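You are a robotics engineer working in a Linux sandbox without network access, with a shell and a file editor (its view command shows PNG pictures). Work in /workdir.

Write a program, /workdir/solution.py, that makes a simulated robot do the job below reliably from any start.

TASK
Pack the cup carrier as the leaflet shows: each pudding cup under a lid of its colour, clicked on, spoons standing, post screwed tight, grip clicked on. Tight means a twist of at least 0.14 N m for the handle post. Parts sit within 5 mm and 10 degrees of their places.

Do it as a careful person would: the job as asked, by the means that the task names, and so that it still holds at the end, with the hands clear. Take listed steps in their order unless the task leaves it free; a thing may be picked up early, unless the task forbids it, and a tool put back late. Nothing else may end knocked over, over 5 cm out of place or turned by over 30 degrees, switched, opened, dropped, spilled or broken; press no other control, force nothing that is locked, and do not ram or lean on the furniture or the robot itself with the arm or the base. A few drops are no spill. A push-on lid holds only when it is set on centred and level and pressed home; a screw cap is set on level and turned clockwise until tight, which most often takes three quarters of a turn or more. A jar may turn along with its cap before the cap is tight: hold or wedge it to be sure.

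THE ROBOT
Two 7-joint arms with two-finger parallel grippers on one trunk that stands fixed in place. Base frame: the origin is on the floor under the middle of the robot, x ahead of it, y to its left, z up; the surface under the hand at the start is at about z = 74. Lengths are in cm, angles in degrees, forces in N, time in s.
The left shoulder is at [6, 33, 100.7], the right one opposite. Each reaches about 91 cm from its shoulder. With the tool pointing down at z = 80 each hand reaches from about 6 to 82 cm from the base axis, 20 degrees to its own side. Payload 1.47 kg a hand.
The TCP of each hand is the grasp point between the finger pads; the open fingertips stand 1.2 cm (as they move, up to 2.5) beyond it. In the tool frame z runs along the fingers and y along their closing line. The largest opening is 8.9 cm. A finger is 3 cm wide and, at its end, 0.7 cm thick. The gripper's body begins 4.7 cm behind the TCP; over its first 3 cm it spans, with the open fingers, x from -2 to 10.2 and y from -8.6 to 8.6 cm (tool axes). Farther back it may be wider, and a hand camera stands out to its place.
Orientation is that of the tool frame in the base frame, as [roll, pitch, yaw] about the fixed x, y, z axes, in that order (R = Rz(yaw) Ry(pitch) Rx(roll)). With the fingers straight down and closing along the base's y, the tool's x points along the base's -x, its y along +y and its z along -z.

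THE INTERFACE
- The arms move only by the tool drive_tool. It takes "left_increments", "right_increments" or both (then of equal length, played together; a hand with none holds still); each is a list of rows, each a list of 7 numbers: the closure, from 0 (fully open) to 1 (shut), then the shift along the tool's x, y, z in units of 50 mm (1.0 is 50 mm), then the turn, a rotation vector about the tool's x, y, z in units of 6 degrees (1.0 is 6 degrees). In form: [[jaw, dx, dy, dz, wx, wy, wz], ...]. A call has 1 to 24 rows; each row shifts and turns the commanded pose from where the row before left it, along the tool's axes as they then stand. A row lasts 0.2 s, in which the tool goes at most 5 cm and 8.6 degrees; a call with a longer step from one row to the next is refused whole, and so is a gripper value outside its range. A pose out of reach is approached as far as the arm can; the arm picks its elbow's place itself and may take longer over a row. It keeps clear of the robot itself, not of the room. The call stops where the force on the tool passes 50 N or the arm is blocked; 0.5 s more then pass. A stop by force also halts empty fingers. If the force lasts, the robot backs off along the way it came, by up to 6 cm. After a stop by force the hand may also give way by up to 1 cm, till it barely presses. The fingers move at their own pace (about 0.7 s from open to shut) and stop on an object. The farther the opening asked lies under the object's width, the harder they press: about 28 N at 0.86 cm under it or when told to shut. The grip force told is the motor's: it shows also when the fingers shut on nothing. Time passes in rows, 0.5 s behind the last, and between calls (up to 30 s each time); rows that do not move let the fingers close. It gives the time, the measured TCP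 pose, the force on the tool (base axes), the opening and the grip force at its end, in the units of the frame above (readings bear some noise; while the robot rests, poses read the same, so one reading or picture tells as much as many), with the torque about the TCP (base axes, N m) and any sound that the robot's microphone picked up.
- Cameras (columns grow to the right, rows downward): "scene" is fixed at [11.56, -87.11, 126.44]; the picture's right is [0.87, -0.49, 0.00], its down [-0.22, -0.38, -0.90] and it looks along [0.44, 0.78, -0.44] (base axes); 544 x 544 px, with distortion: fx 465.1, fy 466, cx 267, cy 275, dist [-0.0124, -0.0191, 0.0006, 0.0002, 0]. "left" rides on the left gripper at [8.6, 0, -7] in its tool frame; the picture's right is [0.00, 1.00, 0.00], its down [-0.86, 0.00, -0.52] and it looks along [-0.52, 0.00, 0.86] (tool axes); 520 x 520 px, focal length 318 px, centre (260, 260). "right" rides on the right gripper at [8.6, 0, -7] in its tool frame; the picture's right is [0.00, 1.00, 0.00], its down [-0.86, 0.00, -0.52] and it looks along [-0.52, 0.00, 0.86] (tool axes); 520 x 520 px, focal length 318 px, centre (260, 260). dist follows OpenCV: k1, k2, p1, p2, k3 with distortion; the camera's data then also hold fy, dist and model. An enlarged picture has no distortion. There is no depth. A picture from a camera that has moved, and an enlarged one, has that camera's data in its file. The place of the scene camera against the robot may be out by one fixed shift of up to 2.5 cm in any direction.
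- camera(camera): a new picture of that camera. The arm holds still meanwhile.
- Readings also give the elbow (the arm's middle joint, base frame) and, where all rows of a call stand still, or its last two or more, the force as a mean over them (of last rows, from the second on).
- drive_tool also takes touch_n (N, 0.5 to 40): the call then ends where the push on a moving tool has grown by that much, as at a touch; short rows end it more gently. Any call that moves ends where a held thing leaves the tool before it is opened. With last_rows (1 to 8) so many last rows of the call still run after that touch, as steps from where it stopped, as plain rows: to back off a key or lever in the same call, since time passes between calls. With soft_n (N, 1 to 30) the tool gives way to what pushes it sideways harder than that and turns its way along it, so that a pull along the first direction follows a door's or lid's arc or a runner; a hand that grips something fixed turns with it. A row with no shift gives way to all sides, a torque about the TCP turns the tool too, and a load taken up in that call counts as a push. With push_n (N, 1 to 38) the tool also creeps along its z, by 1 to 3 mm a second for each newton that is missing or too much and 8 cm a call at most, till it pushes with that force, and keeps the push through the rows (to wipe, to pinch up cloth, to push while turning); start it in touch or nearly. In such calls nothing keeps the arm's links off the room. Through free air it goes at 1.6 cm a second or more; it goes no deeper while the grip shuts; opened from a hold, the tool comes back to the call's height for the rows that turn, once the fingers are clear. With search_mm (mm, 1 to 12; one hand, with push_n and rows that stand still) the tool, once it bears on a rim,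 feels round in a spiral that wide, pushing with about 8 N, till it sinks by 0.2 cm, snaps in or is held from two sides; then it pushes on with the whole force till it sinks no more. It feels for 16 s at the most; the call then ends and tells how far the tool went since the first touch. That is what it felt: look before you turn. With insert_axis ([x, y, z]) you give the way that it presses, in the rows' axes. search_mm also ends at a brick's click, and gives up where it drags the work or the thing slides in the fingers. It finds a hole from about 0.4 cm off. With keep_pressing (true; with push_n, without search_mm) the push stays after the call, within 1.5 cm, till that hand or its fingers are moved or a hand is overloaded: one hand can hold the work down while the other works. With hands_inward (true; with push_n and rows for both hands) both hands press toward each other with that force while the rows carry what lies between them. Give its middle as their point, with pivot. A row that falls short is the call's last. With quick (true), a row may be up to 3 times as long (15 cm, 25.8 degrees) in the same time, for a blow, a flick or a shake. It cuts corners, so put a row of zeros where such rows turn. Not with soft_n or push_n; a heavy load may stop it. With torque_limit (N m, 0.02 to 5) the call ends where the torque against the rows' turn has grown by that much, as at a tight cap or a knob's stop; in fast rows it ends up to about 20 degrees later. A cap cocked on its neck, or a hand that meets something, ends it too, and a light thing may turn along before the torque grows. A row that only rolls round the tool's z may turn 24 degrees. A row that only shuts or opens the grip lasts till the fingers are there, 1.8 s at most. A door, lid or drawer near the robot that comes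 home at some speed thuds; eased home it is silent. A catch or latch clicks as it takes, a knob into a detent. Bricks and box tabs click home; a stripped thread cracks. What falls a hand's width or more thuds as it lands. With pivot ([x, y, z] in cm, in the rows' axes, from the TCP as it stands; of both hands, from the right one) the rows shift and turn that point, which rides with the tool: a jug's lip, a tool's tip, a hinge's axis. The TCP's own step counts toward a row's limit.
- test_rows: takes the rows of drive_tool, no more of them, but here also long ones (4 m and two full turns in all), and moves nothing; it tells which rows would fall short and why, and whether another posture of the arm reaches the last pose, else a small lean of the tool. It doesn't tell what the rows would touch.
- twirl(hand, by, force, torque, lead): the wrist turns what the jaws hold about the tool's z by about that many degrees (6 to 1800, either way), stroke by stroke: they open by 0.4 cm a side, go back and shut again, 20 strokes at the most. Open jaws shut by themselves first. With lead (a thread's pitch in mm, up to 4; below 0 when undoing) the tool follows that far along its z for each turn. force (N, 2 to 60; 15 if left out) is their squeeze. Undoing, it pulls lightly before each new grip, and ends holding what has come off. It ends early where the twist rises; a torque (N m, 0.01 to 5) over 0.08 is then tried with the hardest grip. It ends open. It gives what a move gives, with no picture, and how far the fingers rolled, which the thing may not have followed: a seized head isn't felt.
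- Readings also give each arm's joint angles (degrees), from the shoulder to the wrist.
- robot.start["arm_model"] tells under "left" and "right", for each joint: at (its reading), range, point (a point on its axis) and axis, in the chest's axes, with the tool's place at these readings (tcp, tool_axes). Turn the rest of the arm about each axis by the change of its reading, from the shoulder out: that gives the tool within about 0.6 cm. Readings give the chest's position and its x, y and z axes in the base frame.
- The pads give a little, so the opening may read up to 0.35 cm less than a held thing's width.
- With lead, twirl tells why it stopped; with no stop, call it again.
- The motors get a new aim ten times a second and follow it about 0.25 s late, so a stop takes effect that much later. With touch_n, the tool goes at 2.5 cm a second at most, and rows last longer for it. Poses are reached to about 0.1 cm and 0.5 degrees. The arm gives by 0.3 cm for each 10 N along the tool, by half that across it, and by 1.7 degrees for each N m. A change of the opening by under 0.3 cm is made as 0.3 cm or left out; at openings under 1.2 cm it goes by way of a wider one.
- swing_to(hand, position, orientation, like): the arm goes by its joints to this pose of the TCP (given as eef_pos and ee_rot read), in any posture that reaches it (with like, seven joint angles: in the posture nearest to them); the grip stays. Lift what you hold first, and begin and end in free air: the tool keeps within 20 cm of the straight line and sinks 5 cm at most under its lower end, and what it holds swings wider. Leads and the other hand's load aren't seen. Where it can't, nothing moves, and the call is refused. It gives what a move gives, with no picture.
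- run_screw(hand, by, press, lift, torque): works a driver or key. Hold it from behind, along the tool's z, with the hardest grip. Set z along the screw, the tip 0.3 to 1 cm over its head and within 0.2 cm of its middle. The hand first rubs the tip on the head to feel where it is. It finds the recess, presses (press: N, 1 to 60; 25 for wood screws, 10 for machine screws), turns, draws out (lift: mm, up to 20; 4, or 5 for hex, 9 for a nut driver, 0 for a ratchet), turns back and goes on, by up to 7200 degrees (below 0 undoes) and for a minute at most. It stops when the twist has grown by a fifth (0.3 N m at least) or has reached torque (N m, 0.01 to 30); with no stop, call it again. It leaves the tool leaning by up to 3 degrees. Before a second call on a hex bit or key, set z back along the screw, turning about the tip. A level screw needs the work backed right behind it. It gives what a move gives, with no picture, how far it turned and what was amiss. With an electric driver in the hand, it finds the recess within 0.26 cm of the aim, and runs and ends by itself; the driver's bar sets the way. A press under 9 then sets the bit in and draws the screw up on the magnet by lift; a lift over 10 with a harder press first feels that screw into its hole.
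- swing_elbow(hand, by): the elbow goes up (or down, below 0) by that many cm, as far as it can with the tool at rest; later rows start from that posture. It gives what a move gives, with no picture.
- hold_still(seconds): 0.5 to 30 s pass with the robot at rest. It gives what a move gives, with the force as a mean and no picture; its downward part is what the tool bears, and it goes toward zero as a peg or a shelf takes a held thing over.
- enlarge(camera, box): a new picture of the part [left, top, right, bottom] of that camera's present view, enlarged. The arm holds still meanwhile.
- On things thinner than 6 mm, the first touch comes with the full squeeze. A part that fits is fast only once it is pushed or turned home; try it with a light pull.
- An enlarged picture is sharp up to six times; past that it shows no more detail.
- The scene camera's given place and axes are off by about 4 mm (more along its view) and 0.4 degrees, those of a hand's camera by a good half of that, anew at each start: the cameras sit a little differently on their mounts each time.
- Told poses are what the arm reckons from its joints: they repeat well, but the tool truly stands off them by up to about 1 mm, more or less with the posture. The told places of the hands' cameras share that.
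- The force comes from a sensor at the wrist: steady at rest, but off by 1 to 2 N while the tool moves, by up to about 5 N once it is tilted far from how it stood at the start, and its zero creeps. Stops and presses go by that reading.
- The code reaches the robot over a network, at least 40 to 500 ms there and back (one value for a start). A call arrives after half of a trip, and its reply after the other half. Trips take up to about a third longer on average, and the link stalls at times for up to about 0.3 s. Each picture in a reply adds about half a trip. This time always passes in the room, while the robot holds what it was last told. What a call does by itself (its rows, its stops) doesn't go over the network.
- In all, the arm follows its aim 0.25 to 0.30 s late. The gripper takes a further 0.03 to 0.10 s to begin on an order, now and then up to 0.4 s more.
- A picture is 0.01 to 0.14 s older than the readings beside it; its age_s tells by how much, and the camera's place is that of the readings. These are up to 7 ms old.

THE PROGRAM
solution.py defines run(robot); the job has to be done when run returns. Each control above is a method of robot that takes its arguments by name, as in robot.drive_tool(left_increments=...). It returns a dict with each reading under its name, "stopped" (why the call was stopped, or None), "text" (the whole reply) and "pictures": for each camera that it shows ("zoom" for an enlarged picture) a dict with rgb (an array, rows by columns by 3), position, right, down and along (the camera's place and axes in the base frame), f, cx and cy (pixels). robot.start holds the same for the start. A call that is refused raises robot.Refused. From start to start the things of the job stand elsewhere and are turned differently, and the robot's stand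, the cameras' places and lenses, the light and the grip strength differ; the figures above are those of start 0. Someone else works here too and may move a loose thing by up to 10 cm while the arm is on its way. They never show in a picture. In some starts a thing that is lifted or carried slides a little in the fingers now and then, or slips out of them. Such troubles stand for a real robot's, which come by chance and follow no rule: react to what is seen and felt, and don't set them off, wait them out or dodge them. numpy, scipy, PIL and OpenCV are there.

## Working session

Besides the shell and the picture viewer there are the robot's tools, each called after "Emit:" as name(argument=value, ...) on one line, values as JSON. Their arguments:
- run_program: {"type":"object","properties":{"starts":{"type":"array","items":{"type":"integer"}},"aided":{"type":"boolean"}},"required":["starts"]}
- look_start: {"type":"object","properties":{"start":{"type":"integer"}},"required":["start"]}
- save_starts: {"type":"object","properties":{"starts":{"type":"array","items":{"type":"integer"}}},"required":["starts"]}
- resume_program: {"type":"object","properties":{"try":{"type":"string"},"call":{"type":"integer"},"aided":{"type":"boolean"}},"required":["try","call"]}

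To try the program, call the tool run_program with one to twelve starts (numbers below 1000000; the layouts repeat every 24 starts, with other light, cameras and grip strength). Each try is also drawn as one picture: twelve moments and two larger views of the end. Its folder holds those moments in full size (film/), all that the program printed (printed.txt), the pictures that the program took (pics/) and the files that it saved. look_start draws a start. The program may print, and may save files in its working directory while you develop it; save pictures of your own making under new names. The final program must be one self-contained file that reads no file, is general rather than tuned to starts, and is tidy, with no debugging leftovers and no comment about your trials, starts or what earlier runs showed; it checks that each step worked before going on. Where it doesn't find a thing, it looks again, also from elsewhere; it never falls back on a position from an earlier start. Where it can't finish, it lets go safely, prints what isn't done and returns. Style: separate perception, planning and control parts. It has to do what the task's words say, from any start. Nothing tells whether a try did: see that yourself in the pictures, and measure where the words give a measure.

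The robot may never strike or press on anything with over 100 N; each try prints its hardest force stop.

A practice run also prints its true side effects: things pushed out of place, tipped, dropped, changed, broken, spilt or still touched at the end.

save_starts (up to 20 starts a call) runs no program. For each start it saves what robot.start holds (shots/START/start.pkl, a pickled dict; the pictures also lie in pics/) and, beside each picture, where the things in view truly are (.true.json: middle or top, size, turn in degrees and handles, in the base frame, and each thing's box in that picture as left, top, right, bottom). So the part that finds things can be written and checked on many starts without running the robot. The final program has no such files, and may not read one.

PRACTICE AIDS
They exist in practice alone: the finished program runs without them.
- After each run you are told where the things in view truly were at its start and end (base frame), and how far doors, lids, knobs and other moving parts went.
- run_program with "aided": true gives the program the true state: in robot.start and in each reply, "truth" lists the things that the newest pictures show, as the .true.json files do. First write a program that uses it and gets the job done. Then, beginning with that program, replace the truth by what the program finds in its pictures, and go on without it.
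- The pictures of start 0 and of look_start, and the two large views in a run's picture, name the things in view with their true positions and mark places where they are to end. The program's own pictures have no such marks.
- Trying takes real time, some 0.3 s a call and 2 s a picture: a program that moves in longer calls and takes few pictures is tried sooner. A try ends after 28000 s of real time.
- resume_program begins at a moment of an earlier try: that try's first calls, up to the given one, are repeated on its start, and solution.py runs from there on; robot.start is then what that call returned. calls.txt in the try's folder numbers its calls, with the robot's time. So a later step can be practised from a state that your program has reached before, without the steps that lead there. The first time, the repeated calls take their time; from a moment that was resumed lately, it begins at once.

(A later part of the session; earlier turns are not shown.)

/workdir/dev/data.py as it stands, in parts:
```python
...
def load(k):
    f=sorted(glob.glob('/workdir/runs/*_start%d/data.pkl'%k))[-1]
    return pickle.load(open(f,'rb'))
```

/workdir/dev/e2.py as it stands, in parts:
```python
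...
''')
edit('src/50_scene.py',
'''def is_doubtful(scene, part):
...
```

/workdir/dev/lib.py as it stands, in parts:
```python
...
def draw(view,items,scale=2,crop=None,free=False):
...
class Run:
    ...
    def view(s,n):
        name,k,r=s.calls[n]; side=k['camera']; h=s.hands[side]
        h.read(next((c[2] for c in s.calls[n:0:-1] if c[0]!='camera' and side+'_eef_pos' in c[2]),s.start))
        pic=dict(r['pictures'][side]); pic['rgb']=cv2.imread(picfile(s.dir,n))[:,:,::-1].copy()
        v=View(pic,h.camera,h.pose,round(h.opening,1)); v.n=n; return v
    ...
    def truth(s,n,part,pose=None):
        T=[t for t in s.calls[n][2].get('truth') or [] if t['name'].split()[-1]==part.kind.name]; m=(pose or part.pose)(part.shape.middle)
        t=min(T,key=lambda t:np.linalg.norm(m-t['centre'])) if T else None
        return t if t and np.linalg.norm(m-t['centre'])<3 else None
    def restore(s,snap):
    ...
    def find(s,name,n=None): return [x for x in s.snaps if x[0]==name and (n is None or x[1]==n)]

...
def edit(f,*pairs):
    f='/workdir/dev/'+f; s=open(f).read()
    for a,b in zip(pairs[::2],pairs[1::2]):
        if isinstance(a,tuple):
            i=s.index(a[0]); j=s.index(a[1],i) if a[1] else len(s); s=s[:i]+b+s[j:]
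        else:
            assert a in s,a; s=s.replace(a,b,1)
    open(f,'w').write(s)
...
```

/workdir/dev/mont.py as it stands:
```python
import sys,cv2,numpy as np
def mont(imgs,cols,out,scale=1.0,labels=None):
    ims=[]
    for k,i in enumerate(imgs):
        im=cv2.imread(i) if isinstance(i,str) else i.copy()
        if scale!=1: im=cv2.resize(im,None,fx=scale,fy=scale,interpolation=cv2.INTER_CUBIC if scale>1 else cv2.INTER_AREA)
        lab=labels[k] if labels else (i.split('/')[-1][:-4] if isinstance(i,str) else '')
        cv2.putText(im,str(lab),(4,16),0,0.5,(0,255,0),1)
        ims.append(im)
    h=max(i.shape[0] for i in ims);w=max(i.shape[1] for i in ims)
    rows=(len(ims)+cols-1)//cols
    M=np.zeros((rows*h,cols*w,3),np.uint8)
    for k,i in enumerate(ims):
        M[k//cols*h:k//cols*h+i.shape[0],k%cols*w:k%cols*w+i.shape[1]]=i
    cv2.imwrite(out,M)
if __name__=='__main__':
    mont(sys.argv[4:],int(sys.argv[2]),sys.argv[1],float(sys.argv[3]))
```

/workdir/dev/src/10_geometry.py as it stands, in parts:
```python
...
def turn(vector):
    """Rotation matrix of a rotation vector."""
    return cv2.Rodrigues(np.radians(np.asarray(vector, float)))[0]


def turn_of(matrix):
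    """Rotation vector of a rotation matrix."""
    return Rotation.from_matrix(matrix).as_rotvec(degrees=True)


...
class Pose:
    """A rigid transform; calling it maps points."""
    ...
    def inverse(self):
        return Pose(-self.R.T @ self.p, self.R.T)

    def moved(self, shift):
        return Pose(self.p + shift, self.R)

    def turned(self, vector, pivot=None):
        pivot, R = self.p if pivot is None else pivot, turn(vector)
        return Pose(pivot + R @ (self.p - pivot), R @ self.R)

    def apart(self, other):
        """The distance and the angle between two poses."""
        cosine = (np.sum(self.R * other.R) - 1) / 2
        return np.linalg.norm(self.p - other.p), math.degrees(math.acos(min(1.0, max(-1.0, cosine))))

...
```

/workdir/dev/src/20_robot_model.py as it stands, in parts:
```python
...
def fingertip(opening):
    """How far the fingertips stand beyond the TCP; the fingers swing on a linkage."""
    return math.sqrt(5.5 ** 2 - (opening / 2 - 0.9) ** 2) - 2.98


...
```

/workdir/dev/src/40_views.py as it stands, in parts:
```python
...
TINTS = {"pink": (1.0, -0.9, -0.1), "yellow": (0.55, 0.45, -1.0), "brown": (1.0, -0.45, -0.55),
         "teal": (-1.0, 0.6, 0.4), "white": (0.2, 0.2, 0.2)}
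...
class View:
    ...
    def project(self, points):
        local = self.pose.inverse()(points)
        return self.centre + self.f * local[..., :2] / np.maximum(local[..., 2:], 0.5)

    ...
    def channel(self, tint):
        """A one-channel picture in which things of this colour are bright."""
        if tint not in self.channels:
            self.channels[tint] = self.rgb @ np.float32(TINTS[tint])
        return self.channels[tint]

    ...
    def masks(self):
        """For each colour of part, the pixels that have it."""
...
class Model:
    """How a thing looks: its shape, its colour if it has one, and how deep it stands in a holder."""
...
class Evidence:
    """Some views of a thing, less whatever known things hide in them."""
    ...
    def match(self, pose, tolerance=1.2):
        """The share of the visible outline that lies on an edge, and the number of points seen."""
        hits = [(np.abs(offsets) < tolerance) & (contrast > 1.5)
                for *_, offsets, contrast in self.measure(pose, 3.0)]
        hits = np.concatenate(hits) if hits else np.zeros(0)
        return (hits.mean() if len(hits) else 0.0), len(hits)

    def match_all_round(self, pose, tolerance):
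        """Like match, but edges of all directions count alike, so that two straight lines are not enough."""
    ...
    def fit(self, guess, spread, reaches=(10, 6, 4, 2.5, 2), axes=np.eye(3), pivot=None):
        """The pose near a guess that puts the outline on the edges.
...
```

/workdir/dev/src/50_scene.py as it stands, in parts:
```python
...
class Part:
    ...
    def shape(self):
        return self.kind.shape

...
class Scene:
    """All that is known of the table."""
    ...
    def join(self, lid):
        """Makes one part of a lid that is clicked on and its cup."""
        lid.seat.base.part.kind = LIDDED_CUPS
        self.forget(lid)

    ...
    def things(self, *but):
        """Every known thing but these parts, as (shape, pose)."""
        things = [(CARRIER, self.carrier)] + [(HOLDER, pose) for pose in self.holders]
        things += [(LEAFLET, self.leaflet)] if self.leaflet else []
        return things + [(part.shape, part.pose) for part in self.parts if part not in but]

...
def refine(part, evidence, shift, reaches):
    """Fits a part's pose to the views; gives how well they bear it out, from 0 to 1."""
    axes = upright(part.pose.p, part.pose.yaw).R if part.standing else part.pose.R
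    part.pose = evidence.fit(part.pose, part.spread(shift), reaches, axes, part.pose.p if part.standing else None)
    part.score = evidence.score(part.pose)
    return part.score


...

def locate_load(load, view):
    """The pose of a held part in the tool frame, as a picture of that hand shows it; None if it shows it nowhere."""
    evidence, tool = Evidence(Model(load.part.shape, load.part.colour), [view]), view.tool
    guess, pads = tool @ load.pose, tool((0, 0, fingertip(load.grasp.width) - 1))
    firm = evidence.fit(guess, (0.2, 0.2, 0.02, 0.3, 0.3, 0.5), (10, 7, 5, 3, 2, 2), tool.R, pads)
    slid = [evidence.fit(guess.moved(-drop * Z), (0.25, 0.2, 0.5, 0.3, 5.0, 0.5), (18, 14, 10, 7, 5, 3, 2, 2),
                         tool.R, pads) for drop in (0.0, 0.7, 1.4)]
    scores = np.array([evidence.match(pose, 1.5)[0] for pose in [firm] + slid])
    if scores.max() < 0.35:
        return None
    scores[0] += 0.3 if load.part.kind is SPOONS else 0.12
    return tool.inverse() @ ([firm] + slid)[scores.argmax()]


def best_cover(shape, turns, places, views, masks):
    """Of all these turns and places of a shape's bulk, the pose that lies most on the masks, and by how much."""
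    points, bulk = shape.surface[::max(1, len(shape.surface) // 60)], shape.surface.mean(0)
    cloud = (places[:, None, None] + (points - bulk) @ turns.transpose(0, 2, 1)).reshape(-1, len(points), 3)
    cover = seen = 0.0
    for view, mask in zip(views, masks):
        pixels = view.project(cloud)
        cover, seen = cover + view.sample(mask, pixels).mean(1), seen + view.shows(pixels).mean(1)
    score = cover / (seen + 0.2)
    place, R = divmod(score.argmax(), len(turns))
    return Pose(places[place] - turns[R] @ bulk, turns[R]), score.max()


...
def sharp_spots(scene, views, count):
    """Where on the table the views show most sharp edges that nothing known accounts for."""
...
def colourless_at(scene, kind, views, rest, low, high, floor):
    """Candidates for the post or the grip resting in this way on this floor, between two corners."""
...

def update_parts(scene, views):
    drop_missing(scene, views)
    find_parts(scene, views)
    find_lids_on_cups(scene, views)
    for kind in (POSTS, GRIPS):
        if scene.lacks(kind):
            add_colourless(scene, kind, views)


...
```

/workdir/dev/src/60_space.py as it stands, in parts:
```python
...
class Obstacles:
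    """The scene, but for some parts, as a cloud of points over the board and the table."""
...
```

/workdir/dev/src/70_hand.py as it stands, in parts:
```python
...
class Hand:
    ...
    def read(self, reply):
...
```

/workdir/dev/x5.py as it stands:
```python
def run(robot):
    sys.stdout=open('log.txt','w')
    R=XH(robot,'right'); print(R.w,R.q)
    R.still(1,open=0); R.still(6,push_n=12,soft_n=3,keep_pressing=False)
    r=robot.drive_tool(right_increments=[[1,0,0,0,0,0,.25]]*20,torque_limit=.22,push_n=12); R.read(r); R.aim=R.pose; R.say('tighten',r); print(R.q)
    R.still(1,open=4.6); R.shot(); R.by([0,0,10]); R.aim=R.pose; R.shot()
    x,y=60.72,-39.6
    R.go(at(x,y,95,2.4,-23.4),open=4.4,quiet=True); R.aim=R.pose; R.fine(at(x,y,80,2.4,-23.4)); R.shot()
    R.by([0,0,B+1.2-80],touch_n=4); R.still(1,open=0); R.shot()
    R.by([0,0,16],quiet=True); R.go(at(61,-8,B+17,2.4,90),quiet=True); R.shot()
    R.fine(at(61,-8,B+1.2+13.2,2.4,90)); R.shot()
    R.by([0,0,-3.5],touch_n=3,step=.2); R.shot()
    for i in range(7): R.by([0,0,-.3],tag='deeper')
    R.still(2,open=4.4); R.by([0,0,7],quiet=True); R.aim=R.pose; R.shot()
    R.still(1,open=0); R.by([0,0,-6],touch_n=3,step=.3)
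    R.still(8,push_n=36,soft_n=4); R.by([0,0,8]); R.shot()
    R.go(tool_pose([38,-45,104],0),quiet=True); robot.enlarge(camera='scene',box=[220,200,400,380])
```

Emit:
resume_program(try="019_start6", call=584)

```text
start 6: the program ran to its end; ended at 777 s after 6 calls; force stops 0; side effects: none; picture: runs/021_start6/film.png
truly, at the start (base frame, cm): yellow pudding cup middle [64.3, 31.1, 78.1], turned -156.0 degrees; teal sundae spoon middle [75.0, 29.0, 81.1], turned -90.0 degrees; pink pudding cup middle [49.6, 2.2, 78.1], turned 64.0 degrees; teal sundae spoon middle [75.0, 24.7, 81.1], turned -90.0 degrees; brown pudding cup middle [53.1, 22.4, 78.1], turned -174.0 degrees; teal sundae spoon middle [75.0, 20.4, 81.1], turned -90.0 degrees; brown pudding cup middle [66.3, 17.2, 78.1], turned 105.0 degrees; teal sundae spoon middle [75.0, 16.1, 81.1], turned -90.0 degrees; yellow pudding cup middle [87.3, 24.2, 76.3], turned 101.0 degrees; teal sundae spoon middle [75.0, 11.8, 81.1], turned -90.0 degrees; pink pudding cup middle [57.2, 13.5, 78.1], turned 38.0 degrees; teal sundae spoon middle [75.0, 7.5, 81.1], turned -90.0 degrees; yellow cup lid middle [50.8, -17.0, 76.4], turned 62.0 degrees; pink cup lid middle [57.5, -34.9, 76.4], turned -35.0 degrees; brown cup lid middle [62.0, -44.1, 76.4], turned -164.0 degrees; brown cup lid middle [51.2, -25.8, 76.4], turned -105.0 degrees
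truly, at the end (base frame, cm): yellow pudding cup middle [61.5, -0.1, 78.9], turned -85.0 degrees; teal sundae spoon middle [75.0, 29.0, 81.1], turned -90.0 degrees; pink pudding cup middle [61.5, -8.0, 78.9], turned -88.0 degrees; teal sundae spoon middle [75.0, 24.7, 81.1], turned -90.0 degrees; brown pudding cup middle [61.6, -16.0, 78.9], turned -87.0 degrees; teal sundae spoon middle [75.0, 20.4, 81.1], turned -90.0 degrees; brown pudding cup middle [70.5, 0.0, 78.9], turned -89.0 degrees; teal sundae spoon middle [75.0, 16.1, 81.1], turned -90.0 degrees; yellow pudding cup middle [70.4, -8.1, 78.9], turned -86.0 degrees; teal sundae spoon middle [75.0, 11.8, 81.1], turned -90.0 degrees; pink pudding cup middle [70.4, -15.9, 78.9], turned -94.0 degrees; teal sundae spoon middle [75.0, 7.5, 81.1], turned -90.0 degrees; yellow cup lid middle [60.5, -0.4, 82.0], turned 63.0 degrees; pink cup lid middle [70.4, -15.9, 81.6], turned -34.0 degrees; brown cup lid middle [61.6, -16.0, 81.6], turned -149.0 degrees; brown cup lid middle [57.4, 13.3, 76.4], turned -105.0 degrees
758.9 [61.37, -0.18, 83.85] [-180.0, -0.4, 0.2] [0.3, -0.6, 1.1] 5.6 left joints allow a turn about the tool's z of: [230.0, -160.0]|stopped in row 5 (left hand): the force on the tool changed by as much as was asked; the commanded pose now lies on the row's line, as far along as the tool got
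773.5 [60.49, -0.3, 83.29] [-178.4, -1.6, 0.8] [-0.2, -0.4, 2.0] 5.6 left joints allow a turn about the tool's z of: [230.0, -160.0]|the left tool went since the first touch: [-0.92, -0.13, -0.56]|stopped in row 2 (left hand): it sank and bears again, or is held from two sides; the commanded pose is now the measured one
774.6 [60.52, -0.31, 83.29] [-178.4, -1.6, 0.8] [0.2, -0.4, 0.8] 5.6 
775.7 [60.52, -0.31, 83.29] [-178.4, -1.6, 0.8] [0.5, -0.8, 0.6] 7.52 left joints allow a turn about the tool's z of: [230.0, -160.0]
```

Emit:
resume_program(try="019_start36", call=462)

```text
start 36: the program ran to its end; ended at 747 s after 6 calls; force stops 0; side effects: none; picture: runs/022_start36/film.png
truly, at the start (base frame, cm): yellow pudding cup middle [60.3, 24.8, 78.1], turned 19.0 degrees; teal sundae spoon middle [70.0, 39.0, 81.1], turned -90.0 degrees; pink pudding cup middle [46.0, 20.7, 78.1], turned 62.0 degrees; teal sundae spoon middle [70.0, 34.7, 81.1], turned -90.0 degrees; brown pudding cup middle [49.0, 37.5, 78.1], turned -90.0 degrees; teal sundae spoon middle [70.0, 30.4, 81.1], turned -90.0 degrees; brown pudding cup middle [76.0, 46.9, 76.2], turned -5.0 degrees; teal sundae spoon middle [70.0, 26.1, 81.1], turned -90.0 degrees; yellow pudding cup middle [58.9, 40.3, 78.1], turned 134.0 degrees; teal sundae spoon middle [70.0, 21.8, 81.1], turned -90.0 degrees; pink pudding cup middle [46.2, 5.9, 78.1], turned -154.0 degrees; teal sundae spoon middle [70.0, 17.5, 81.1], turned -90.0 degrees; yellow cup lid middle [44.1, -5.2, 76.4], turned -37.0 degrees; pink cup lid middle [42.7, -27.4, 76.0], turned -167.0 degrees; brown cup lid middle [62.9, -21.9, 76.4], turned 170.0 degrees; brown cup lid middle [50.6, -36.9, 76.4],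 turned 96.0 degrees
truly, at the end (base frame, cm): yellow pudding cup middle [56.6, 10.0, 78.9], turned -92.0 degrees; teal sundae spoon middle [70.0, 39.0, 81.1], turned -90.0 degrees; pink pudding cup middle [65.4, -6.0, 78.9], turned -90.0 degrees; teal sundae spoon middle [70.0, 34.7, 81.1], turned -90.0 degrees; brown pudding cup middle [56.2, -6.0, 78.9], turned -89.0 degrees; teal sundae spoon middle [70.0, 30.4, 81.1], turned -90.0 degrees; brown pudding cup middle [65.6, 10.0, 78.9], turned -90.0 degrees; teal sundae spoon middle [70.0, 26.1, 81.1], turned -90.0 degrees; yellow pudding cup middle [65.4, 1.9, 78.9], turned -91.0 degrees; teal sundae spoon middle [60.5, -10.4, 82.0], turned -79.0 degrees; pink pudding cup middle [56.4, 2.0, 78.9], turned -94.0 degrees; teal sundae spoon middle [68.1, -2.1, 81.9], turned -91.0 degrees; yellow cup lid middle [56.6, 10.0, 81.6], turned -36.0 degrees; pink cup lid middle [56.4, 2.0, 81.6], turned 146.0 degrees; brown cup lid middle [65.6, 10.0, 81.6], turned -145.0 degrees; brown cup lid middle [56.2, -6.0, 81.6], turned 97.0 degrees
723.6 [61.11, -10.13, 87.92] [179.1, -7.1, -89.4] [-0.2, -0.5, -1.5] 0.81 left joints allow a turn about the tool's z of: [140.0, -240.0]|stopped in row 6 (left hand): the force on the tool changed by as much as was asked; the commanded pose now lies on the row's line, as far along as the tool got
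742.2 [60.38, -10.22, 85.61] [-179.2, -7.7, -90.3] [7.5, -1.4, 5.1] 0.81 left joints allow a turn about the tool's z of: [140.0, -240.0]|the left tool went since the first touch: [-0.73, -0.09, -0.17]
743.4 [60.37, -10.21, 85.61] [-179.3, -7.7, -90.3] [7.6, -1.7, 4.7] 0.81 
745.3 [60.4, -10.21, 85.61] [-179.1, -7.7, -90.3] [-0.5, -1.3, -1.1] 2.81 left joints allow a turn about the tool's z of: [140.0, -240.0]
```

```bash
cd /workdir; f(){ echo "== $1"; grep -v "carrier\|snap f" runs/019_start$1/log.txt | awk -v a=$2 -v b=$3 '$1>=a && $1<=b' | sed 's/  */ /g; s/lateral/lat/' | cut -c1-175; }; f 34 520 545 | head -9; f 4 440 540 | head -32
```

```text
== 34
 525 load shift [0.08 0.1 0. ] rot [0. 0. 0.] s0.46 n90 [err [-0.19 -0.14 0.38] tilt 3 yawerr 10]
 525 track brown cup[70.5 4.8 78.8] t0 y-2 s0.92 moved [-0.1 -0.03 -0. ] [err [ 0.02 -0.16 -0.08] tilt 0 yawerr 0]
 531 feel short 1.78 lat [0.03 0. ] F [-1. 0.5 -0.5]
 535 load shift [ 0.09 -0. 0. ] rot [0. 0. 0.] s0.46 n90 [err [-0.1 -0.07 0.44] tilt 2 yawerr 11]
 535 track brown cup[70.7 4.8 78.8] t0 y-2 s0.93 moved [ 0.1 -0.02 -0. ] [err [ 0.06 -0.17 -0.08] tilt 0 yawerr 0]
 540 feel short 1.75 lat [-0.01 0.07] F [-0.1 0.1 -0.7]
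 544 load shift [ 0.04 -0. -0. ] rot [ 0. 0. -0.] s0.49 n90 [err [-0.04 -0.19 0.38] tilt 1 yawerr 10]
 544 track brown cup[70.7 4.9 78.8] t0 y-2 s0.95 moved [-0. 0.04 -0. ] [err [ 0.05 -0.12 -0.09] tilt 0 yawerr 1]
== 4
 440 track pink lid[ 46.6 -22.9 76.4] t0 y0 s1.00 moved [-0.04 0.05 -0. ] [no truth]
 442 feel short -0.08 lat [0.01 0.02] F [-0.3 -0.1 0. ]
 447 load shift [-0.02 0.05 0.01] rot [ 0. 0.2 -0. ] s0.98 n92 [no truth]
 447 track pink cup[ 56.5 -13. 78.9] t0 y-2 s1.00 moved [-0.1 0.15 0. ] [err [-0.11 -0.07 0.01] tilt 0 yawerr 0]
 452 feel short 0.81 lat [-0.05 0.02] F [ 0. -0.1 0.7]
 453 ! heard: snap
 457 track pink lid[ 56.5 -13. 81.6] t0 y15 s0.38 moved [-0.03 0.02 -0. ] FAILED [no truth]
 457 forget pink lid[ 56.5 -13. 81.6] t0 y15 s0.38
 457 PRINT Looking again: the pink lid did not stay where it was put.
 482 untwist left -> 0
 505 forget pink lid[ 56.5 -13. 81.6] t1 y-2 s0.95 LYING
 505 SURVEY [2, 2, 6, 1, 1] seated 6 2s brown lid[ 44.9 -52.2 76.1] t17 y0 s0.98 LYING; grip[ 65.3 -55.9 75.3] t88 y-104 s0.60 LYING; pink lid[ 56.5 -13. 81.6] t1 y-2 s0.96 LY
 505 PLAN brown lid[ 44.9 -52.2 76.1] t17 y0 s0.98 LYING right w5.5/7.2 c0.0 h50 l-11 -> brown lid at (-4.5, -8.0) h80 l6 0s clock 766
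 508 track brown lid[ 44.8 -52.2 76.1] t17 y0 s0.98 LYING moved [-0.06 -0.04 0. ] [err [-0.1 -0.03 -0.06] tilt 14 yawerr 114]
 511 feel short -0.01 lat [0. 0.08] F [-0.3 0. -0.1]
 516 load shift [-0.01 -0.06 -0. ] rot [ 0. -0. -0.] s0.71 n91 [err [-0.11 -0.14 -0.05] tilt 3 yawerr 115]
 516 track brown cup[ 56.5 -21.2 78.9] t0 y-0 s0.99 moved [ 0.05 -0.06 -0. ] [err [-0.07 -0.17 -0.04] tilt 0 yawerr 0]
 520 feel short 0.96 lat [ 0.04 -0. ] F [-0.5 0. 0.9]
 521 ! heard: snap
 524 track brown lid[ 56.4 -21.2 81.5] t0 y30 s0.82 moved [ 0. -0.02 0. ] [err [-0.08 -0.05 -0.06] tilt 0 yawerr 117]
 524 finish True off [-0.1 0.01 -0.03]
 524 PLAN pink lid[ 56.5 -13. 81.6] t1 y-2 s0.96 LYING right w5.5/7.2 c0.0 h45 l1 -> pink lid at (-4.5, 0.0) h47 l0 0s clock 790
 527 track pink lid[ 56.4 -13. 81.6] t1 y-2 s0.88 LYING moved [-0.03 0.04 -0. ] [no truth]
 529 feel short -0.03 lat [ 0.04 -0.04] F [ 0. -0.1 -0.2]
 534 load shift [-0.01 -0.01 0. ] rot [-0. 0.1 -0. ] s0.75 n92 [no truth]
 534 track pink cup[ 56.5 -13. 78.9] t0 y-2 s0.00 moved [ 0.07 0.06 -0. ] FAILED [no truth]
 534 PRINT Looking again: the pink cup is not in its seat.
 537 feel short 5.09 lat [0. 0.11] F [-0.1 0.2 0. ]
 539 forget pink lid[52.3 8.4 76.4] t0 y-0 s0.88
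```

```bash
cd /workdir/dev; cat > ll.py <<'P'
from lib import *
def load_case(R,n):
    s=R.find('locate_load',n)[0]; return R.restore(s)
def terr(R,n,load,view,held):
    t=R.truth(n,load.part,view.tool@held)
    return None if not t else (((view.tool@held)(load.part.shape.middle)-t['centre']).round(2),round((view.tool@held).tilt),t['tilt'])
P
python3 - <<'P'
from ll import *
ims=[]
for k,n in ((34,525),(6,514),(4,745),(4,516)):
    R=Run('019_start%d'%k); load,view=load_case(R,n); h=locate_load(load,view); m=Model(load.part.shape,load.part.colour)
    print(k,terr(R,n,load,view,h),terr(R,n,load,view,load.pose))
    ims.append(draw(view,[(m,view.tool@h)],1.5,((view.tool@h)(load.part.shape.middle),130)))
cv2.imwrite('/tmp/a.png',np.hstack(ims))
P
grep -E "yellow cup\[ ?56" ../runs/019_start4/log.txt | sed 's/  */ /g' | cut -c1-140 | head; grep -A8 "yellow cup at (-4.5, 8.0)" ../runs/019_start4/log.txt | grep -E "label|finish" | cut -c1-100
```

```text
34 (array([-0.19, -0.14,  0.38]), 0, 3) (array([-0.26, -0.03,  0.35]), 0, 3)
6 (array([-0.13,  0.08,  0.07]), 5, 1) (array([-0.03,  0.08,  0.05]), 0, 1)
4 None None
4 (array([-0.11, -0.14, -0.05]), 0, 3) (array([-0.05, -0.15, -0.06]), 0, 3)
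 259 track yellow cup[56.5 -5.1 78.9] t0 y0 s0.99 moved [-0.01 0.07 0. ] [err [-0. -0.1 -0.01] tilt 0 yawerr 1]
 262 track yellow cup[56.6 -5.1 78.9] t0 y-6 s1.00 moved [0.07 0. 0. ] [err [ 0.07 -0.09 -0.01] tilt 0 yawerr -4]
 428 track yellow cup[56.5 -5. 78.9] t0 y-4 s1.00 moved [-0.06 -0.04 -0. ] [err [-0.03 -0.04 0.01] tilt 0 yawerr -2]
 259   label y-6  [err [-0.   -0.1  -0.01] tilt 0 yawerr -4]
```

View /tmp/a.png

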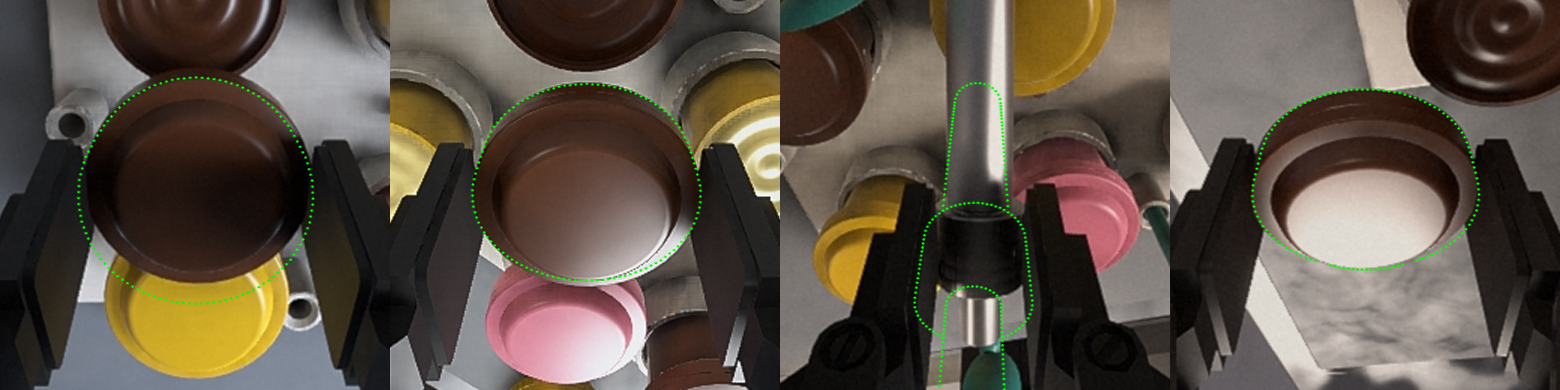

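```bash
cd /workdir/dev; grep -n -A3 "^TINTS" src/40_views.py; sed -n '/^def find_edges/,/^class Evidence/p' src/40_views.py; sed -n '/^class Model/,/^class Drawn/p' src/41_models.py; sed -n '/^def scan/,/^def calibrate/p' src/4*.py | head -40
```

```text
6:TINTS = {"pink": (1.0, -0.9, -0.1), "yellow": (0.55, 0.45, -1.0), "brown": (1.0, -0.45, -0.55),
7-         "teal": (-1.0, 0.6, 0.4), "white": (0.2, 0.2, 0.2)}
8-
9-
def find_edges(view, tint, pixels, normals, reach):
    """Offset along each normal to the clearest edge within reach, and that edge's contrast."""
    steps = np.arange(-reach - 2.5, reach + 2.6, 0.5)
    line = pixels[:, None] + steps[:, None] * normals[:, None]
    across = normals[:, None, ::-1] * (1, -1)

    def slope(name):
        profile = sum(view.sample(view.channel(name), line + k * across) for k in (-1, 0, 1)) / 3
        return -2 * gaussian_filter1d(profile, 1.6, axis=1, order=1)

    contrast = np.abs(slope("white")) if tint is None else slope(tint)
    if tint not in (None, "white"):
        contrast = np.where(contrast > 0, np.hypot(contrast, np.minimum(np.abs(slope("white")), 2 * contrast)), 0)
    strength = np.tanh(contrast / 2.5) if tint is None else contrast  # glints are not to outshine an outline
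    weighted = np.where(np.abs(steps) <= reach, strength * np.exp(-0.7 * (steps / reach) ** 2), -np.inf)
    weighted[:, 1:-1][(contrast[:, 1:-1] < contrast[:, :-2]) | (contrast[:, 1:-1] < contrast[:, 2:])] = -np.inf
    best, rows = weighted.argmax(1).clip(1, len(steps) - 2), np.arange(len(pixels))
    before, peak, after = (contrast[rows, best + k] for k in (-1, 0, 1))
    shift = np.clip((after - before) / (2 * np.maximum(2 * peak - before - after, 1e-6)), -0.5, 0.5)
    return steps[best] + 0.5 * shift, np.where(np.isfinite(weighted[rows, best]), peak, 0.0)


class Model:
    """How a thing looks: its shape, its colour if it has one, and how deep it stands in a holder."""

    def __init__(self, shape, tint, sunk=-1.0):
        self.shape, self.tint, self.sunk = shape, tint, sunk

    def edges(self, pose, view):
        points, normals = outline(self.shape, pose, view, inner=self.tint is None)
        return points[points[:, 2] > self.sunk], normals[points[:, 2] > self.sunk]


class Evidence:
def scan(model, views, turns, low, high, height, step, count=4, points_used=140):
    """The poses on a level grid at which a model's outline best follows the edges in some views."""
    xs, ys = np.arange(low[0], high[0], step), np.arange(low[1], high[1], step)
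    votes, seen = np.zeros((2, len(turns), len(xs), len(ys)))
    tile = max(1, round(9.0 / step))
    for view in views:
        blur = max(0.8, 0.45 * step * view.f / (view.pose.p[2] - height))
        image = cv2.GaussianBlur(np.log(view.channel("white")), (0, 0), blur)
        slope = np.stack([cv2.Sobel(image, -1, 1, 0), cv2.Sobel(image, -1, 0, 1)], 2) * blur / 8
        slope /= np.linalg.norm(slope, axis=2, keepdims=True) + 0.02
        field = np.dstack([slope, np.ones_like(image)]) * view.free[..., None]
        for (k, R), i, j in itertools.product(enumerate(turns), range(0, len(xs), tile), range(0, len(ys), tile)):
            cell = k, slice(i, i + tile), slice(j, j + tile)
            places = np.stack(np.meshgrid(xs[cell[1]], ys[cell[2]], [height], indexing="ij"), -1)[:, :, 0]
            middle = Pose(places.mean((0, 1)), R)
            if np.abs(view.project(middle.p) - view.centre).max() > view.size[0]:
                continue
            points, normals = model.edges(middle, view)
            keep = slice(None, None, 1 + len(points) // points_used)
            found = view.sample(field, view.project(places.reshape(-1, 1, 3) + points[keep] @ R.T))
            agreement = -(found[..., :2] * normals[keep]).sum(2)
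            if model.tint is None:
                agreement = np.abs(agreement) - np.abs((found[..., 1::-1] * (1, -1) * normals[keep]).sum(2))
            votes[cell] += agreement.mean(1).reshape(places.shape[:2])
            seen[cell] += found[..., 2].mean(1).reshape(places.shape[:2])
    score = votes / (seen + 0.7)
    peaks = np.argwhere(score >= maximum_filter(score, (3, 7, 7)))
    peaks = sorted(peaks, key=lambda peak: -score[tuple(peak)])[:count]
    return [Pose((xs[i], ys[j], height), turns[k]) for k, i, j in peaks]


CARRIER_MODEL = carrier_model()


def calibrate(views, carrier):
```

```bash
cd /workdir/dev; cat > evl.py <<'P'
from ll import *
import collections
out=collections.defaultdict(list)
for k in sys.argv[1:]:
    R=Run(k)
    for s in R.find('locate_load'):
        load,view=R.restore(s); t=time.time(); h=locate_load(load,view); t=time.time()-t
        if h is None: print(k,s[1],load.part,'None'); continue
        sc=Evidence(Model(load.part.shape,load.part.colour),[view]).match(view.tool@h,1.5)[0]; e=terr(R,s[1],load,view,h); c=load.part.shape.middle
        d=h(c)-load.pose(c); rot=turn_of(h.R@load.pose.R.T)[1]
        out[str(load.part)].append((sc,t,*(e[0] if e else [np.nan]*3)))
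        if abs(d[2])>.3 or abs(rot)>3 or e and (np.abs(e[0]).max()>.3 or abs(e[1]-e[2])>4): print(k[4:],s[1],load.part,'s%.2f'%sc,d.round(1),'rot %.0f'%rot,e and '%s t%d/%d'%e)
for p,a in out.items():
    a=np.array(a); print(p,len(a),'score min %.2f p10 %.2f med %.2f'%(a[:,0].min(),np.percentile(a[:,0],10),np.median(a[:,0])),'t%.2f'%a[:,1].max(),'mean',np.nanmean(a[:,2:],0) if np.isfinite(a[:,2]).any() else '','sd',np.nanstd(a[:,2:],0) if np.isfinite(a[:,2]).any() else '')
P
python3 - <<'P'
from lib import *
edit('src/40_views.py','''            self.channels[tint] = self.rgb @ np.float32(TINTS[tint])
''','''            image = self.rgb @ np.float32(TINTS[tint])
            if tint == "brown":  # yellow and pink things would be brighter still
                others = cv2.erode((self.masks["yellow"] | self.masks["pink"]).astype(np.uint8), np.ones((5, 5)))
                image[(cv2.dilate(others, np.ones((9, 9))) > 0) & ~self.masks["brown"]] = 0.0
            self.channels[tint] = image
''')
edit('src/50_scene.py',('    slid = [evidence.fit(guess.moved','def best_cover'),'''    options = [(evidence.match(firm, 1.5)[0] + (0.3 if load.part.kind is SPOONS else 0.12), firm)]
    if options[0][0] < 1.0:
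        for drop, swung in itertools.product((0.0, 0.7, 1.4, 2.1), (0, -10, 10, -20, 20, -30, 30, -42, 42)):
            pose = evidence.fit(guess.moved(-drop * Z).turned(swung * tool.R[:, 1], pads),
                                (0.25, 0.2, 0.5, 0.3, 5.0, 0.5), (18, 14, 10, 7, 5, 3, 2, 2), tool.R, pads)
            share, count = evidence.match(pose, 1.5)
            options.append((share * min(1.0, count / 50) - 0.004 * guess.apart(pose)[1], pose))
    score, pose = max(options, key=lambda option: option[0])
    return tool.inverse() @ pose if evidence.match(pose, 1.5)[0] > 0.45 else None


''','    score, pose = max(options, key=lambda option: option[0])\n    return tool.inv','    pose = max(options, key=lambda option: option[0])[1]\n    return tool.inv')
P
(python3 evl.py 019_start{3,4,6,7,8,34} > /tmp/e1 2>&1 &  python3 evl.py 019_start{35,36,39,40,41,43} > /tmp/e2 2>&1; wait); cat /tmp/e1 /tmp/e2 | cut -c1-130
```

```text
start4 589 pink cup s1.00 [-0.   0.1 -0. ] rot 0 [-0.06 -0.09  0.47] t0/1
start6 164 pink cup s0.89 [ 0.1  0.2 -0.2] rot -5 [ 0.11 -0.01  0.11] t5/4
start7 414 brown lid s0.95 [-0.1  0.1  0.1] rot 5 [-0.09 -0.13 -0.1 ] t5/4
start7 628 grip s0.99 [ 0.1  0.  -0.2] rot 4 None
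start8 390 yellow lid s0.95 [-0.1 -0.   0.1] rot 5 None
start8 422 pink lid s0.94 [-0.1  0.   0.1] rot 7 [0.04 0.06 0.02] t6/6
start8 567 spoon s0.94 [-0.7  0.   0.7] rot 0 [-0.35  0.04 -0.96] t1/1
start8 857 spoon s0.77 [-0.1 -0.1 -0. ] rot -0 [-0.04 -0.61  2.09] t0/7
start8 866 spoon s0.88 [-0.7 -0.   2. ] rot -13 [-0.1  -0.71  0.04] t14/19
start8 876 spoon s0.85 [-0.8  0.   1.4] rot -17 [-0.16 -0.72  0.52] t17/19
start8 884 spoon s0.91 [-0.6  0.   2.2] rot -13 [-0.15 -0.96 -0.17] t13/20
start8 893 spoon s0.81 [-0.5 -0.   1.4] rot -11 [-0.08 -0.58  0.77] t11/20
start8 902 spoon s0.87 [-0.7  0.1  0.6] rot -17 [-0.16 -0.61  1.41] t17/21
start34 525 brown lid s0.86 [-0.   0.1  0.7] rot 1 [-0.09 -0.18 -0.3 ] t1/3
start34 535 brown lid s0.80 [-0.1  0.   0.7] rot 2 [-0.06 -0.1  -0.25] t1/2
start34 544 brown lid s0.86 [-0.2 -0.   0.3] rot 9 [-0.13 -0.17 -0.02] t9/1
start34 553 brown lid s0.85 [-0.3 -0.   0.6] rot 1 [-0.15 -0.12 -0.24] t0/1
start34 563 brown lid s0.91 [-0.2  0.   0.3] rot 10 [-0.16 -0.15  0.1 ] t10/1
start34 573 brown lid s0.87 [-0.2 -0.1  0.4] rot 8 [-0.14 -0.08 -0.01] t8/1
start34 654 yellow lid s0.84 [ 0.  -0.1  0. ] rot 6 None
start34 855 grip s1.00 [-0.5  0.2  0.5] rot -3 None
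pink cup 17 score min 0.81 p10 0.85 med 0.93 t0.51 mean [0.01 0.01 0.07] sd [0.08 0.11 0.12]
yellow cup 19 score min 0.79 p10 0.88 med 0.95 t0.46 mean [ 0.03 -0.    0.01] sd [0.08 0.12 0.06]
brown cup 12 score min 0.71 p10 0.92 med 0.96 t0.43 mean [ 0.01  0.01 -0.01] sd [0.07 0.1  0.04]
yellow lid 16 score min 0.84 p10 0.89 med 0.98 t0.52 mean [ 0.02 -0.07  0.03] sd [0.07 0.11 0.08]
brown lid 16 score min 0.71 p10 0.74 med 0.87 t0.53 mean [-0.1  -0.05 -0.08] sd [0.05 0.11 0.11]
pink lid 12 score min 0.75 p10 0.82 med 0.94 t0.47 mean [-0.03  0.01 -0.01] sd [0.07 0.04 0.03]
spoon 38 score min 0.65 p10 0.77 med 0.94 t0.37 mean [-0.01 -0.1   0.06] sd [0.1  0.28 0.46]
post 3 score min 0.55 p10 0.59 med 0.73 t0.45 mean  sd 
grip 15 score min 0.83 p10 0.89 med 0.96 t0.35 mean  sd 
start35 828 grip s1.00 [-0.1  0.1  0.4] rot -1 None
start36 242 brown cup s0.97 [-0.2  0.1  0.3] rot 4 [-0.06 -0.17 -0.23] t4/2
start36 458 spoon s0.99 [-0.3  0.1  0.3] rot -0 [-0.14  0.32 -0.36] t1/1
start41 339 yellow cup s0.95 [0.1 0.1 0.9] rot -1 [-0.03 -0.16 -0.04] t1/1
start41 706 grip s1.00 [-0.   0.   0.5] rot -1 None
pink cup 13 score min 0.86 p10 0.89 med 0.96 t0.45 mean [-0.02  0.02  0.01] sd [0.1  0.06 0.05]
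yellow cup 16 score min 0.80 p10 0.91 med 0.97 t0.39 mean [-0.03  0.01  0.01] sd [0.09 0.08 0.03]
brown cup 16 score min 0.59 p10 0.77 med 0.95 t0.44 mean [-0.06  0.03 -0.03] sd [0.09 0.1  0.07]
brown lid 14 score min 0.76 p10 0.79 med 0.88 t0.47 mean [-0.05  0.02 -0.04] sd [0.09 0.1  0.05]
yellow lid 15 score min 0.81 p10 0.86 med 0.98 t0.45 mean [-0.08 -0.02 -0.04] sd [0.12 0.08 0.06]
pink lid 14 score min 0.83 p10 0.88 med 0.92 t0.44 mean [-0.08  0.01  0.03] sd [0.1  0.07 0.02]
spoon 43 score min 0.62 p10 0.76 med 0.90 t0.44 mean [-0.06  0.03 -0.04] sd [0.1  0.13 0.08]
post 7 score min 0.75 p10 0.75 med 0.78 t0.51 mean  sd 
grip 41 score min 0.94 p10 0.96 med 0.97 t0.44 mean  sd 
```

```bash
cd /workdir/dev; python3 - <<'P'
from ll import *
ims=[]
for k,n in ((8,567),(36,458),(8,857),(4,745)):
    R=Run('019_start%d'%k); load,view=load_case(R,n); h=locate_load(load,view); m=Model(load.part.shape,load.part.colour)
    if k==4:
        ev=Evidence(m,[view]); tool=view.tool; guess,pads=tool@load.pose,tool((0,0,fingertip(load.grasp.width)-1)); o=[]
        for drop,sw,dx in itertools.product((0,.7,1.4,2.1),range(-50,51,10),(-1,0,1)):
            p=ev.fit(guess.moved(-drop*Z+dx*tool.R[:,0]).turned(sw*tool.R[:,1],pads),(0.25,0.2,0.5,0.3,5,.5),(18,14,10,7,5,3,2,2),tool.R,pads); o.append((ev.match(p,1.5),drop,sw,dx,p))
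        o.sort(key=lambda x:-x[0][0]); print([(round(x[0][0],2),x[0][1],*x[1:4],round(guess.apart(x[4])[1])) for x in o[:4]]); h=tool.inverse()@o[0][4]
    ims.append(draw(view,[(m,view.tool@h)],1.3,(view.tool((0,0,3)),150)))
cv2.imwrite('/tmp/a.png',np.hstack(ims))
P
```

```text
[(np.float64(0.68), 193, 2.1, 40, -1, 44), (np.float64(0.68), 186, 0, 40, -1, 38), (np.float64(0.68), 186, 0, 50, -1, 48), (np.float64(0.67), 189, 0.7, 50, 0, 51)]
```

View /tmp/a.png

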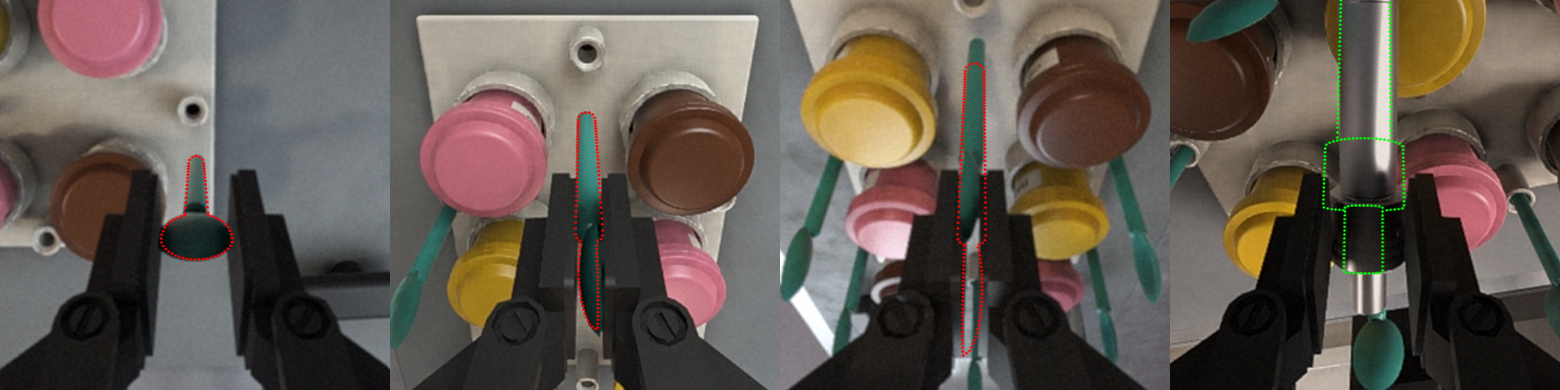

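```bash
cd /workdir/dev; python3 - <<'P'
from ll import *
R=Run('019_start4'); load,view=load_case(R,745); ob=Obstacles(R.scene,load.part); h=R.hands['right']; h.read(R.calls[742][2]); T=h.pose; o=[]
for r in R.calls[744][1]['right_increments'].astype(float):
    T=T@Pose(r[1:4]*5,turn(r[4:]*6)); o.append('%s %.1f/%.1f'%((T@load.pose).p.round(0),ob.gap(T(load.points)),ob.gap(T(load.points)-1.5*Z)))
print(' '.join(o))
for k in (3,7,34,35,36,39,40,41,43):
    R=Run('019_start%d'%k)
    for s in R.find('locate_load'):
        if R.restore(s)[0].part.kind is POSTS: load,view=R.restore(s); e=Evidence(Model(POST,None),[view]); p=view.tool@locate_load(load,view); print(k,'%.2f %.2f'%(e.match(p,1.5)[0],e.match_all_round(p,1.5)[0]),end='; ')
R=Run('019_start4'); load,view=load_case(R,745);e=Evidence(Model(POST,None),[view]); p=view.tool@locate_load(load,view); print(4,'%.2f %.2f'%(e.match(p,1.5)[0],e.match_all_round(p,1.5)[0]))
P
cd ..; grep -v "carrier" runs/019_start40/log.txt | grep -E "SURVEY|PLAN.*(grip|none)|forget" | sed 's/  */ /g' | cut -c1-170 | head -8
```

```text
[ 70. -33.  81.] 2.0/1.7 [ 70. -33.  84.] 2.0/2.0 [ 70. -33.  84.] 2.0/2.0 [ 68. -29.  84.] 2.0/2.0 [ 67. -25.  84.] 1.9/0.7 [ 65. -20.  84.] 1.3/0.2 [ 64. -16.  84.] 2.0/0.8 [ 62. -12.  84.] 1.8/0.7 [ 62. -11.  84.] 2.0/1.2 [ 62. -11.  84.] 2.0/1.2 [ 62. -11.  81.] 0.9/0.9 [ 62. -11.  79.] 0.9/0.9
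7 0.78 0.66; 34 0.73 0.62; 35 0.79 0.67; 36 0.83 0.73; 39 0.78 0.70; 39 0.78 0.71; 40 0.80 0.69; 41 0.76 0.63; 43 0.75 0.64; 4 0.55 0.49
 128 forget pink lid[ 48.1 -51.1 76.7] t14 y0 s1.00 LYING
 137 forget pink cup[44. 21.7 78.1] t0 y60 s0.99
 145 forget pink lid[ 75.9 -48.9 76.4] t0 y0 s0.98
 154 forget yellow lid[43.6 -7.4 76.4] t0 y0 s0.95
 162 forget yellow lid[ 43. -32.5 76.2] t34 y0 s0.99 LYING
 173 forget yellow cup[52.6 26.7 78.1] t0 y-174 s1.00
 179 forget brown cup[81.9 19.9 76.2] t95 y-120 s0.65 LYING
 179 SURVEY [6, 6, 6, 1, 0] seated 0 55s yellow lid[ 43. -32.5 76.2] t35 y0 s0.99 LYING; brown cup[81.6 19.9 76.3] t82 y-23 s0.96 LYING
```

```bash
cd /workdir/dev; python3 - <<'P'
from lib import *
R=Run('019_start40'); S=R.find('update_parts'); print([s[1] for s in S][:9])
sc,views=R.restore(S[3]); print([v.n for v in views]); sp=sharp_spots(sc,views,6); print(np.array(sp).round(0)[:,:2].tolist())
vs=[v for v in views if v.pose.p[1]<-35][:3]; ims=[]
for v in vs:
    im=draw(v,[],1.0)
    for p in sp: cv2.circle(im,tuple(v.project(p).astype(int)),12,(0,255,0),1)
    ims.append(im)
cv2.imwrite('/tmp/a.png',np.hstack(ims))
P
```

```text
[71, 77, 119, 697, 746, 756, 796, 836, 845]
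[660, 663, 666, 669, 672, 675, 680, 685, 688, 691, 694, 697]
[[80.0, -39.0], [80.0, -16.0], [80.0, 4.0], [93.0, -35.0], [87.0, 10.0], [55.0, 1.0]]
```

View /tmp/a.png

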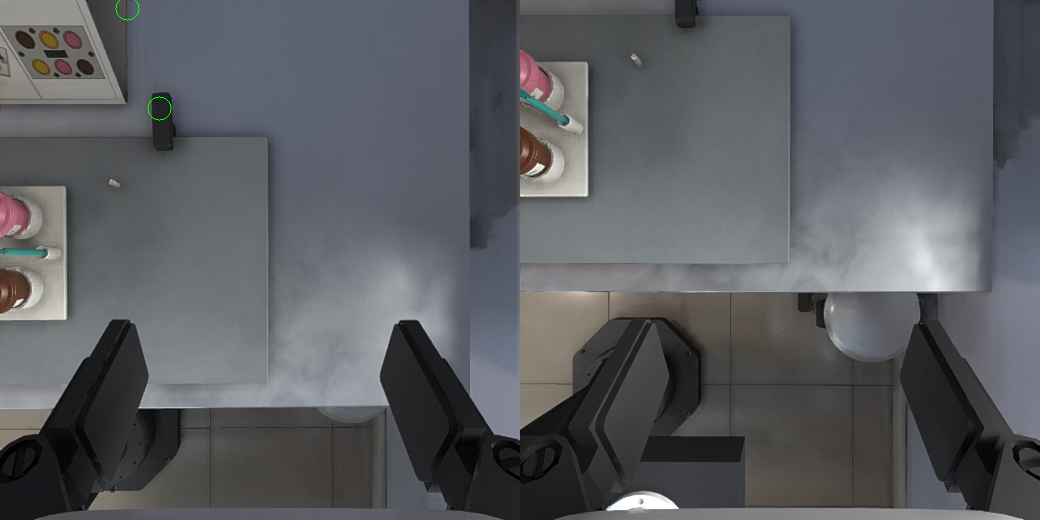

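```bash
cd /workdir/dev; python3 - <<'P'
from lib import *
R=Run('019_start40'); S=R.find('update_parts')
sc,views=R.restore(S[2]); spot=np.array([79,-39,76.5]); print(sc.board(sc.board_high))
close=sorted(views,key=lambda view:np.linalg.norm(view.pose.inverse()(spot)*(2,2,1)))[:5]
h=Scene.has_room_for; Scene.has_room_for=lambda s,p:True; C=[]
for rest,fl in itertools.product([np.eye(3)]+GRIPS.rests,(sc.table_level,sc.board_level)):
    for p in colourless_at(sc,GRIPS,close,rest,spot-4,spot+4,fl): C.append(p)
C.sort(key=lambda p:-p.score)
for p in C[:5]: print(p.middle,p.standing,'t%d y%d s%.2f'%(p.pose.tilt,p.pose.yaw,p.score),h(sc,p))
p=C[0]; p.standing=False; ev=Evidence(p.model,close,sc.things())
for i in range(3): refine(p,ev,0.6,(6,4,3,2,2)); print(p.middle,p.pose.tilt,p.pose.axis,ev.score(p.pose,1.0,100),h(sc,p))
cv2.imwrite('/tmp/a.png',np.hstack([draw(v,[(p.model,p.pose)],4,(p.middle,40)) for v in close[:4]]))
P
```

```text
[76.55 27.02 75.59]
[ 77.92 -39.16  75.51] True t0 y92 s0.69 False
[ 78.15 -39.17  76.99] False t173 y-107 s0.49 True
[ 78.14 -38.64  76.46] False t75 y-89 s0.38 True
[ 77.99 -38.86  75.65] False t93 y-85 s0.37 True
[ 78.17 -39.14  75.97] False t175 y-43 s0.37 True
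[ 77.99 -39.15  75.6 ] 7.107683624427578 [ 0.12 -0.01  0.99] 0.8076578760261134 True
[ 78.   -39.15  75.6 ] 7.464438560284318 [ 0.13 -0.01  0.99] 0.8300183699968279 True
[ 78.   -39.15  75.6 ] 7.476859474661402 [ 0.13 -0.01  0.99] 0.8282731692987476 True
```

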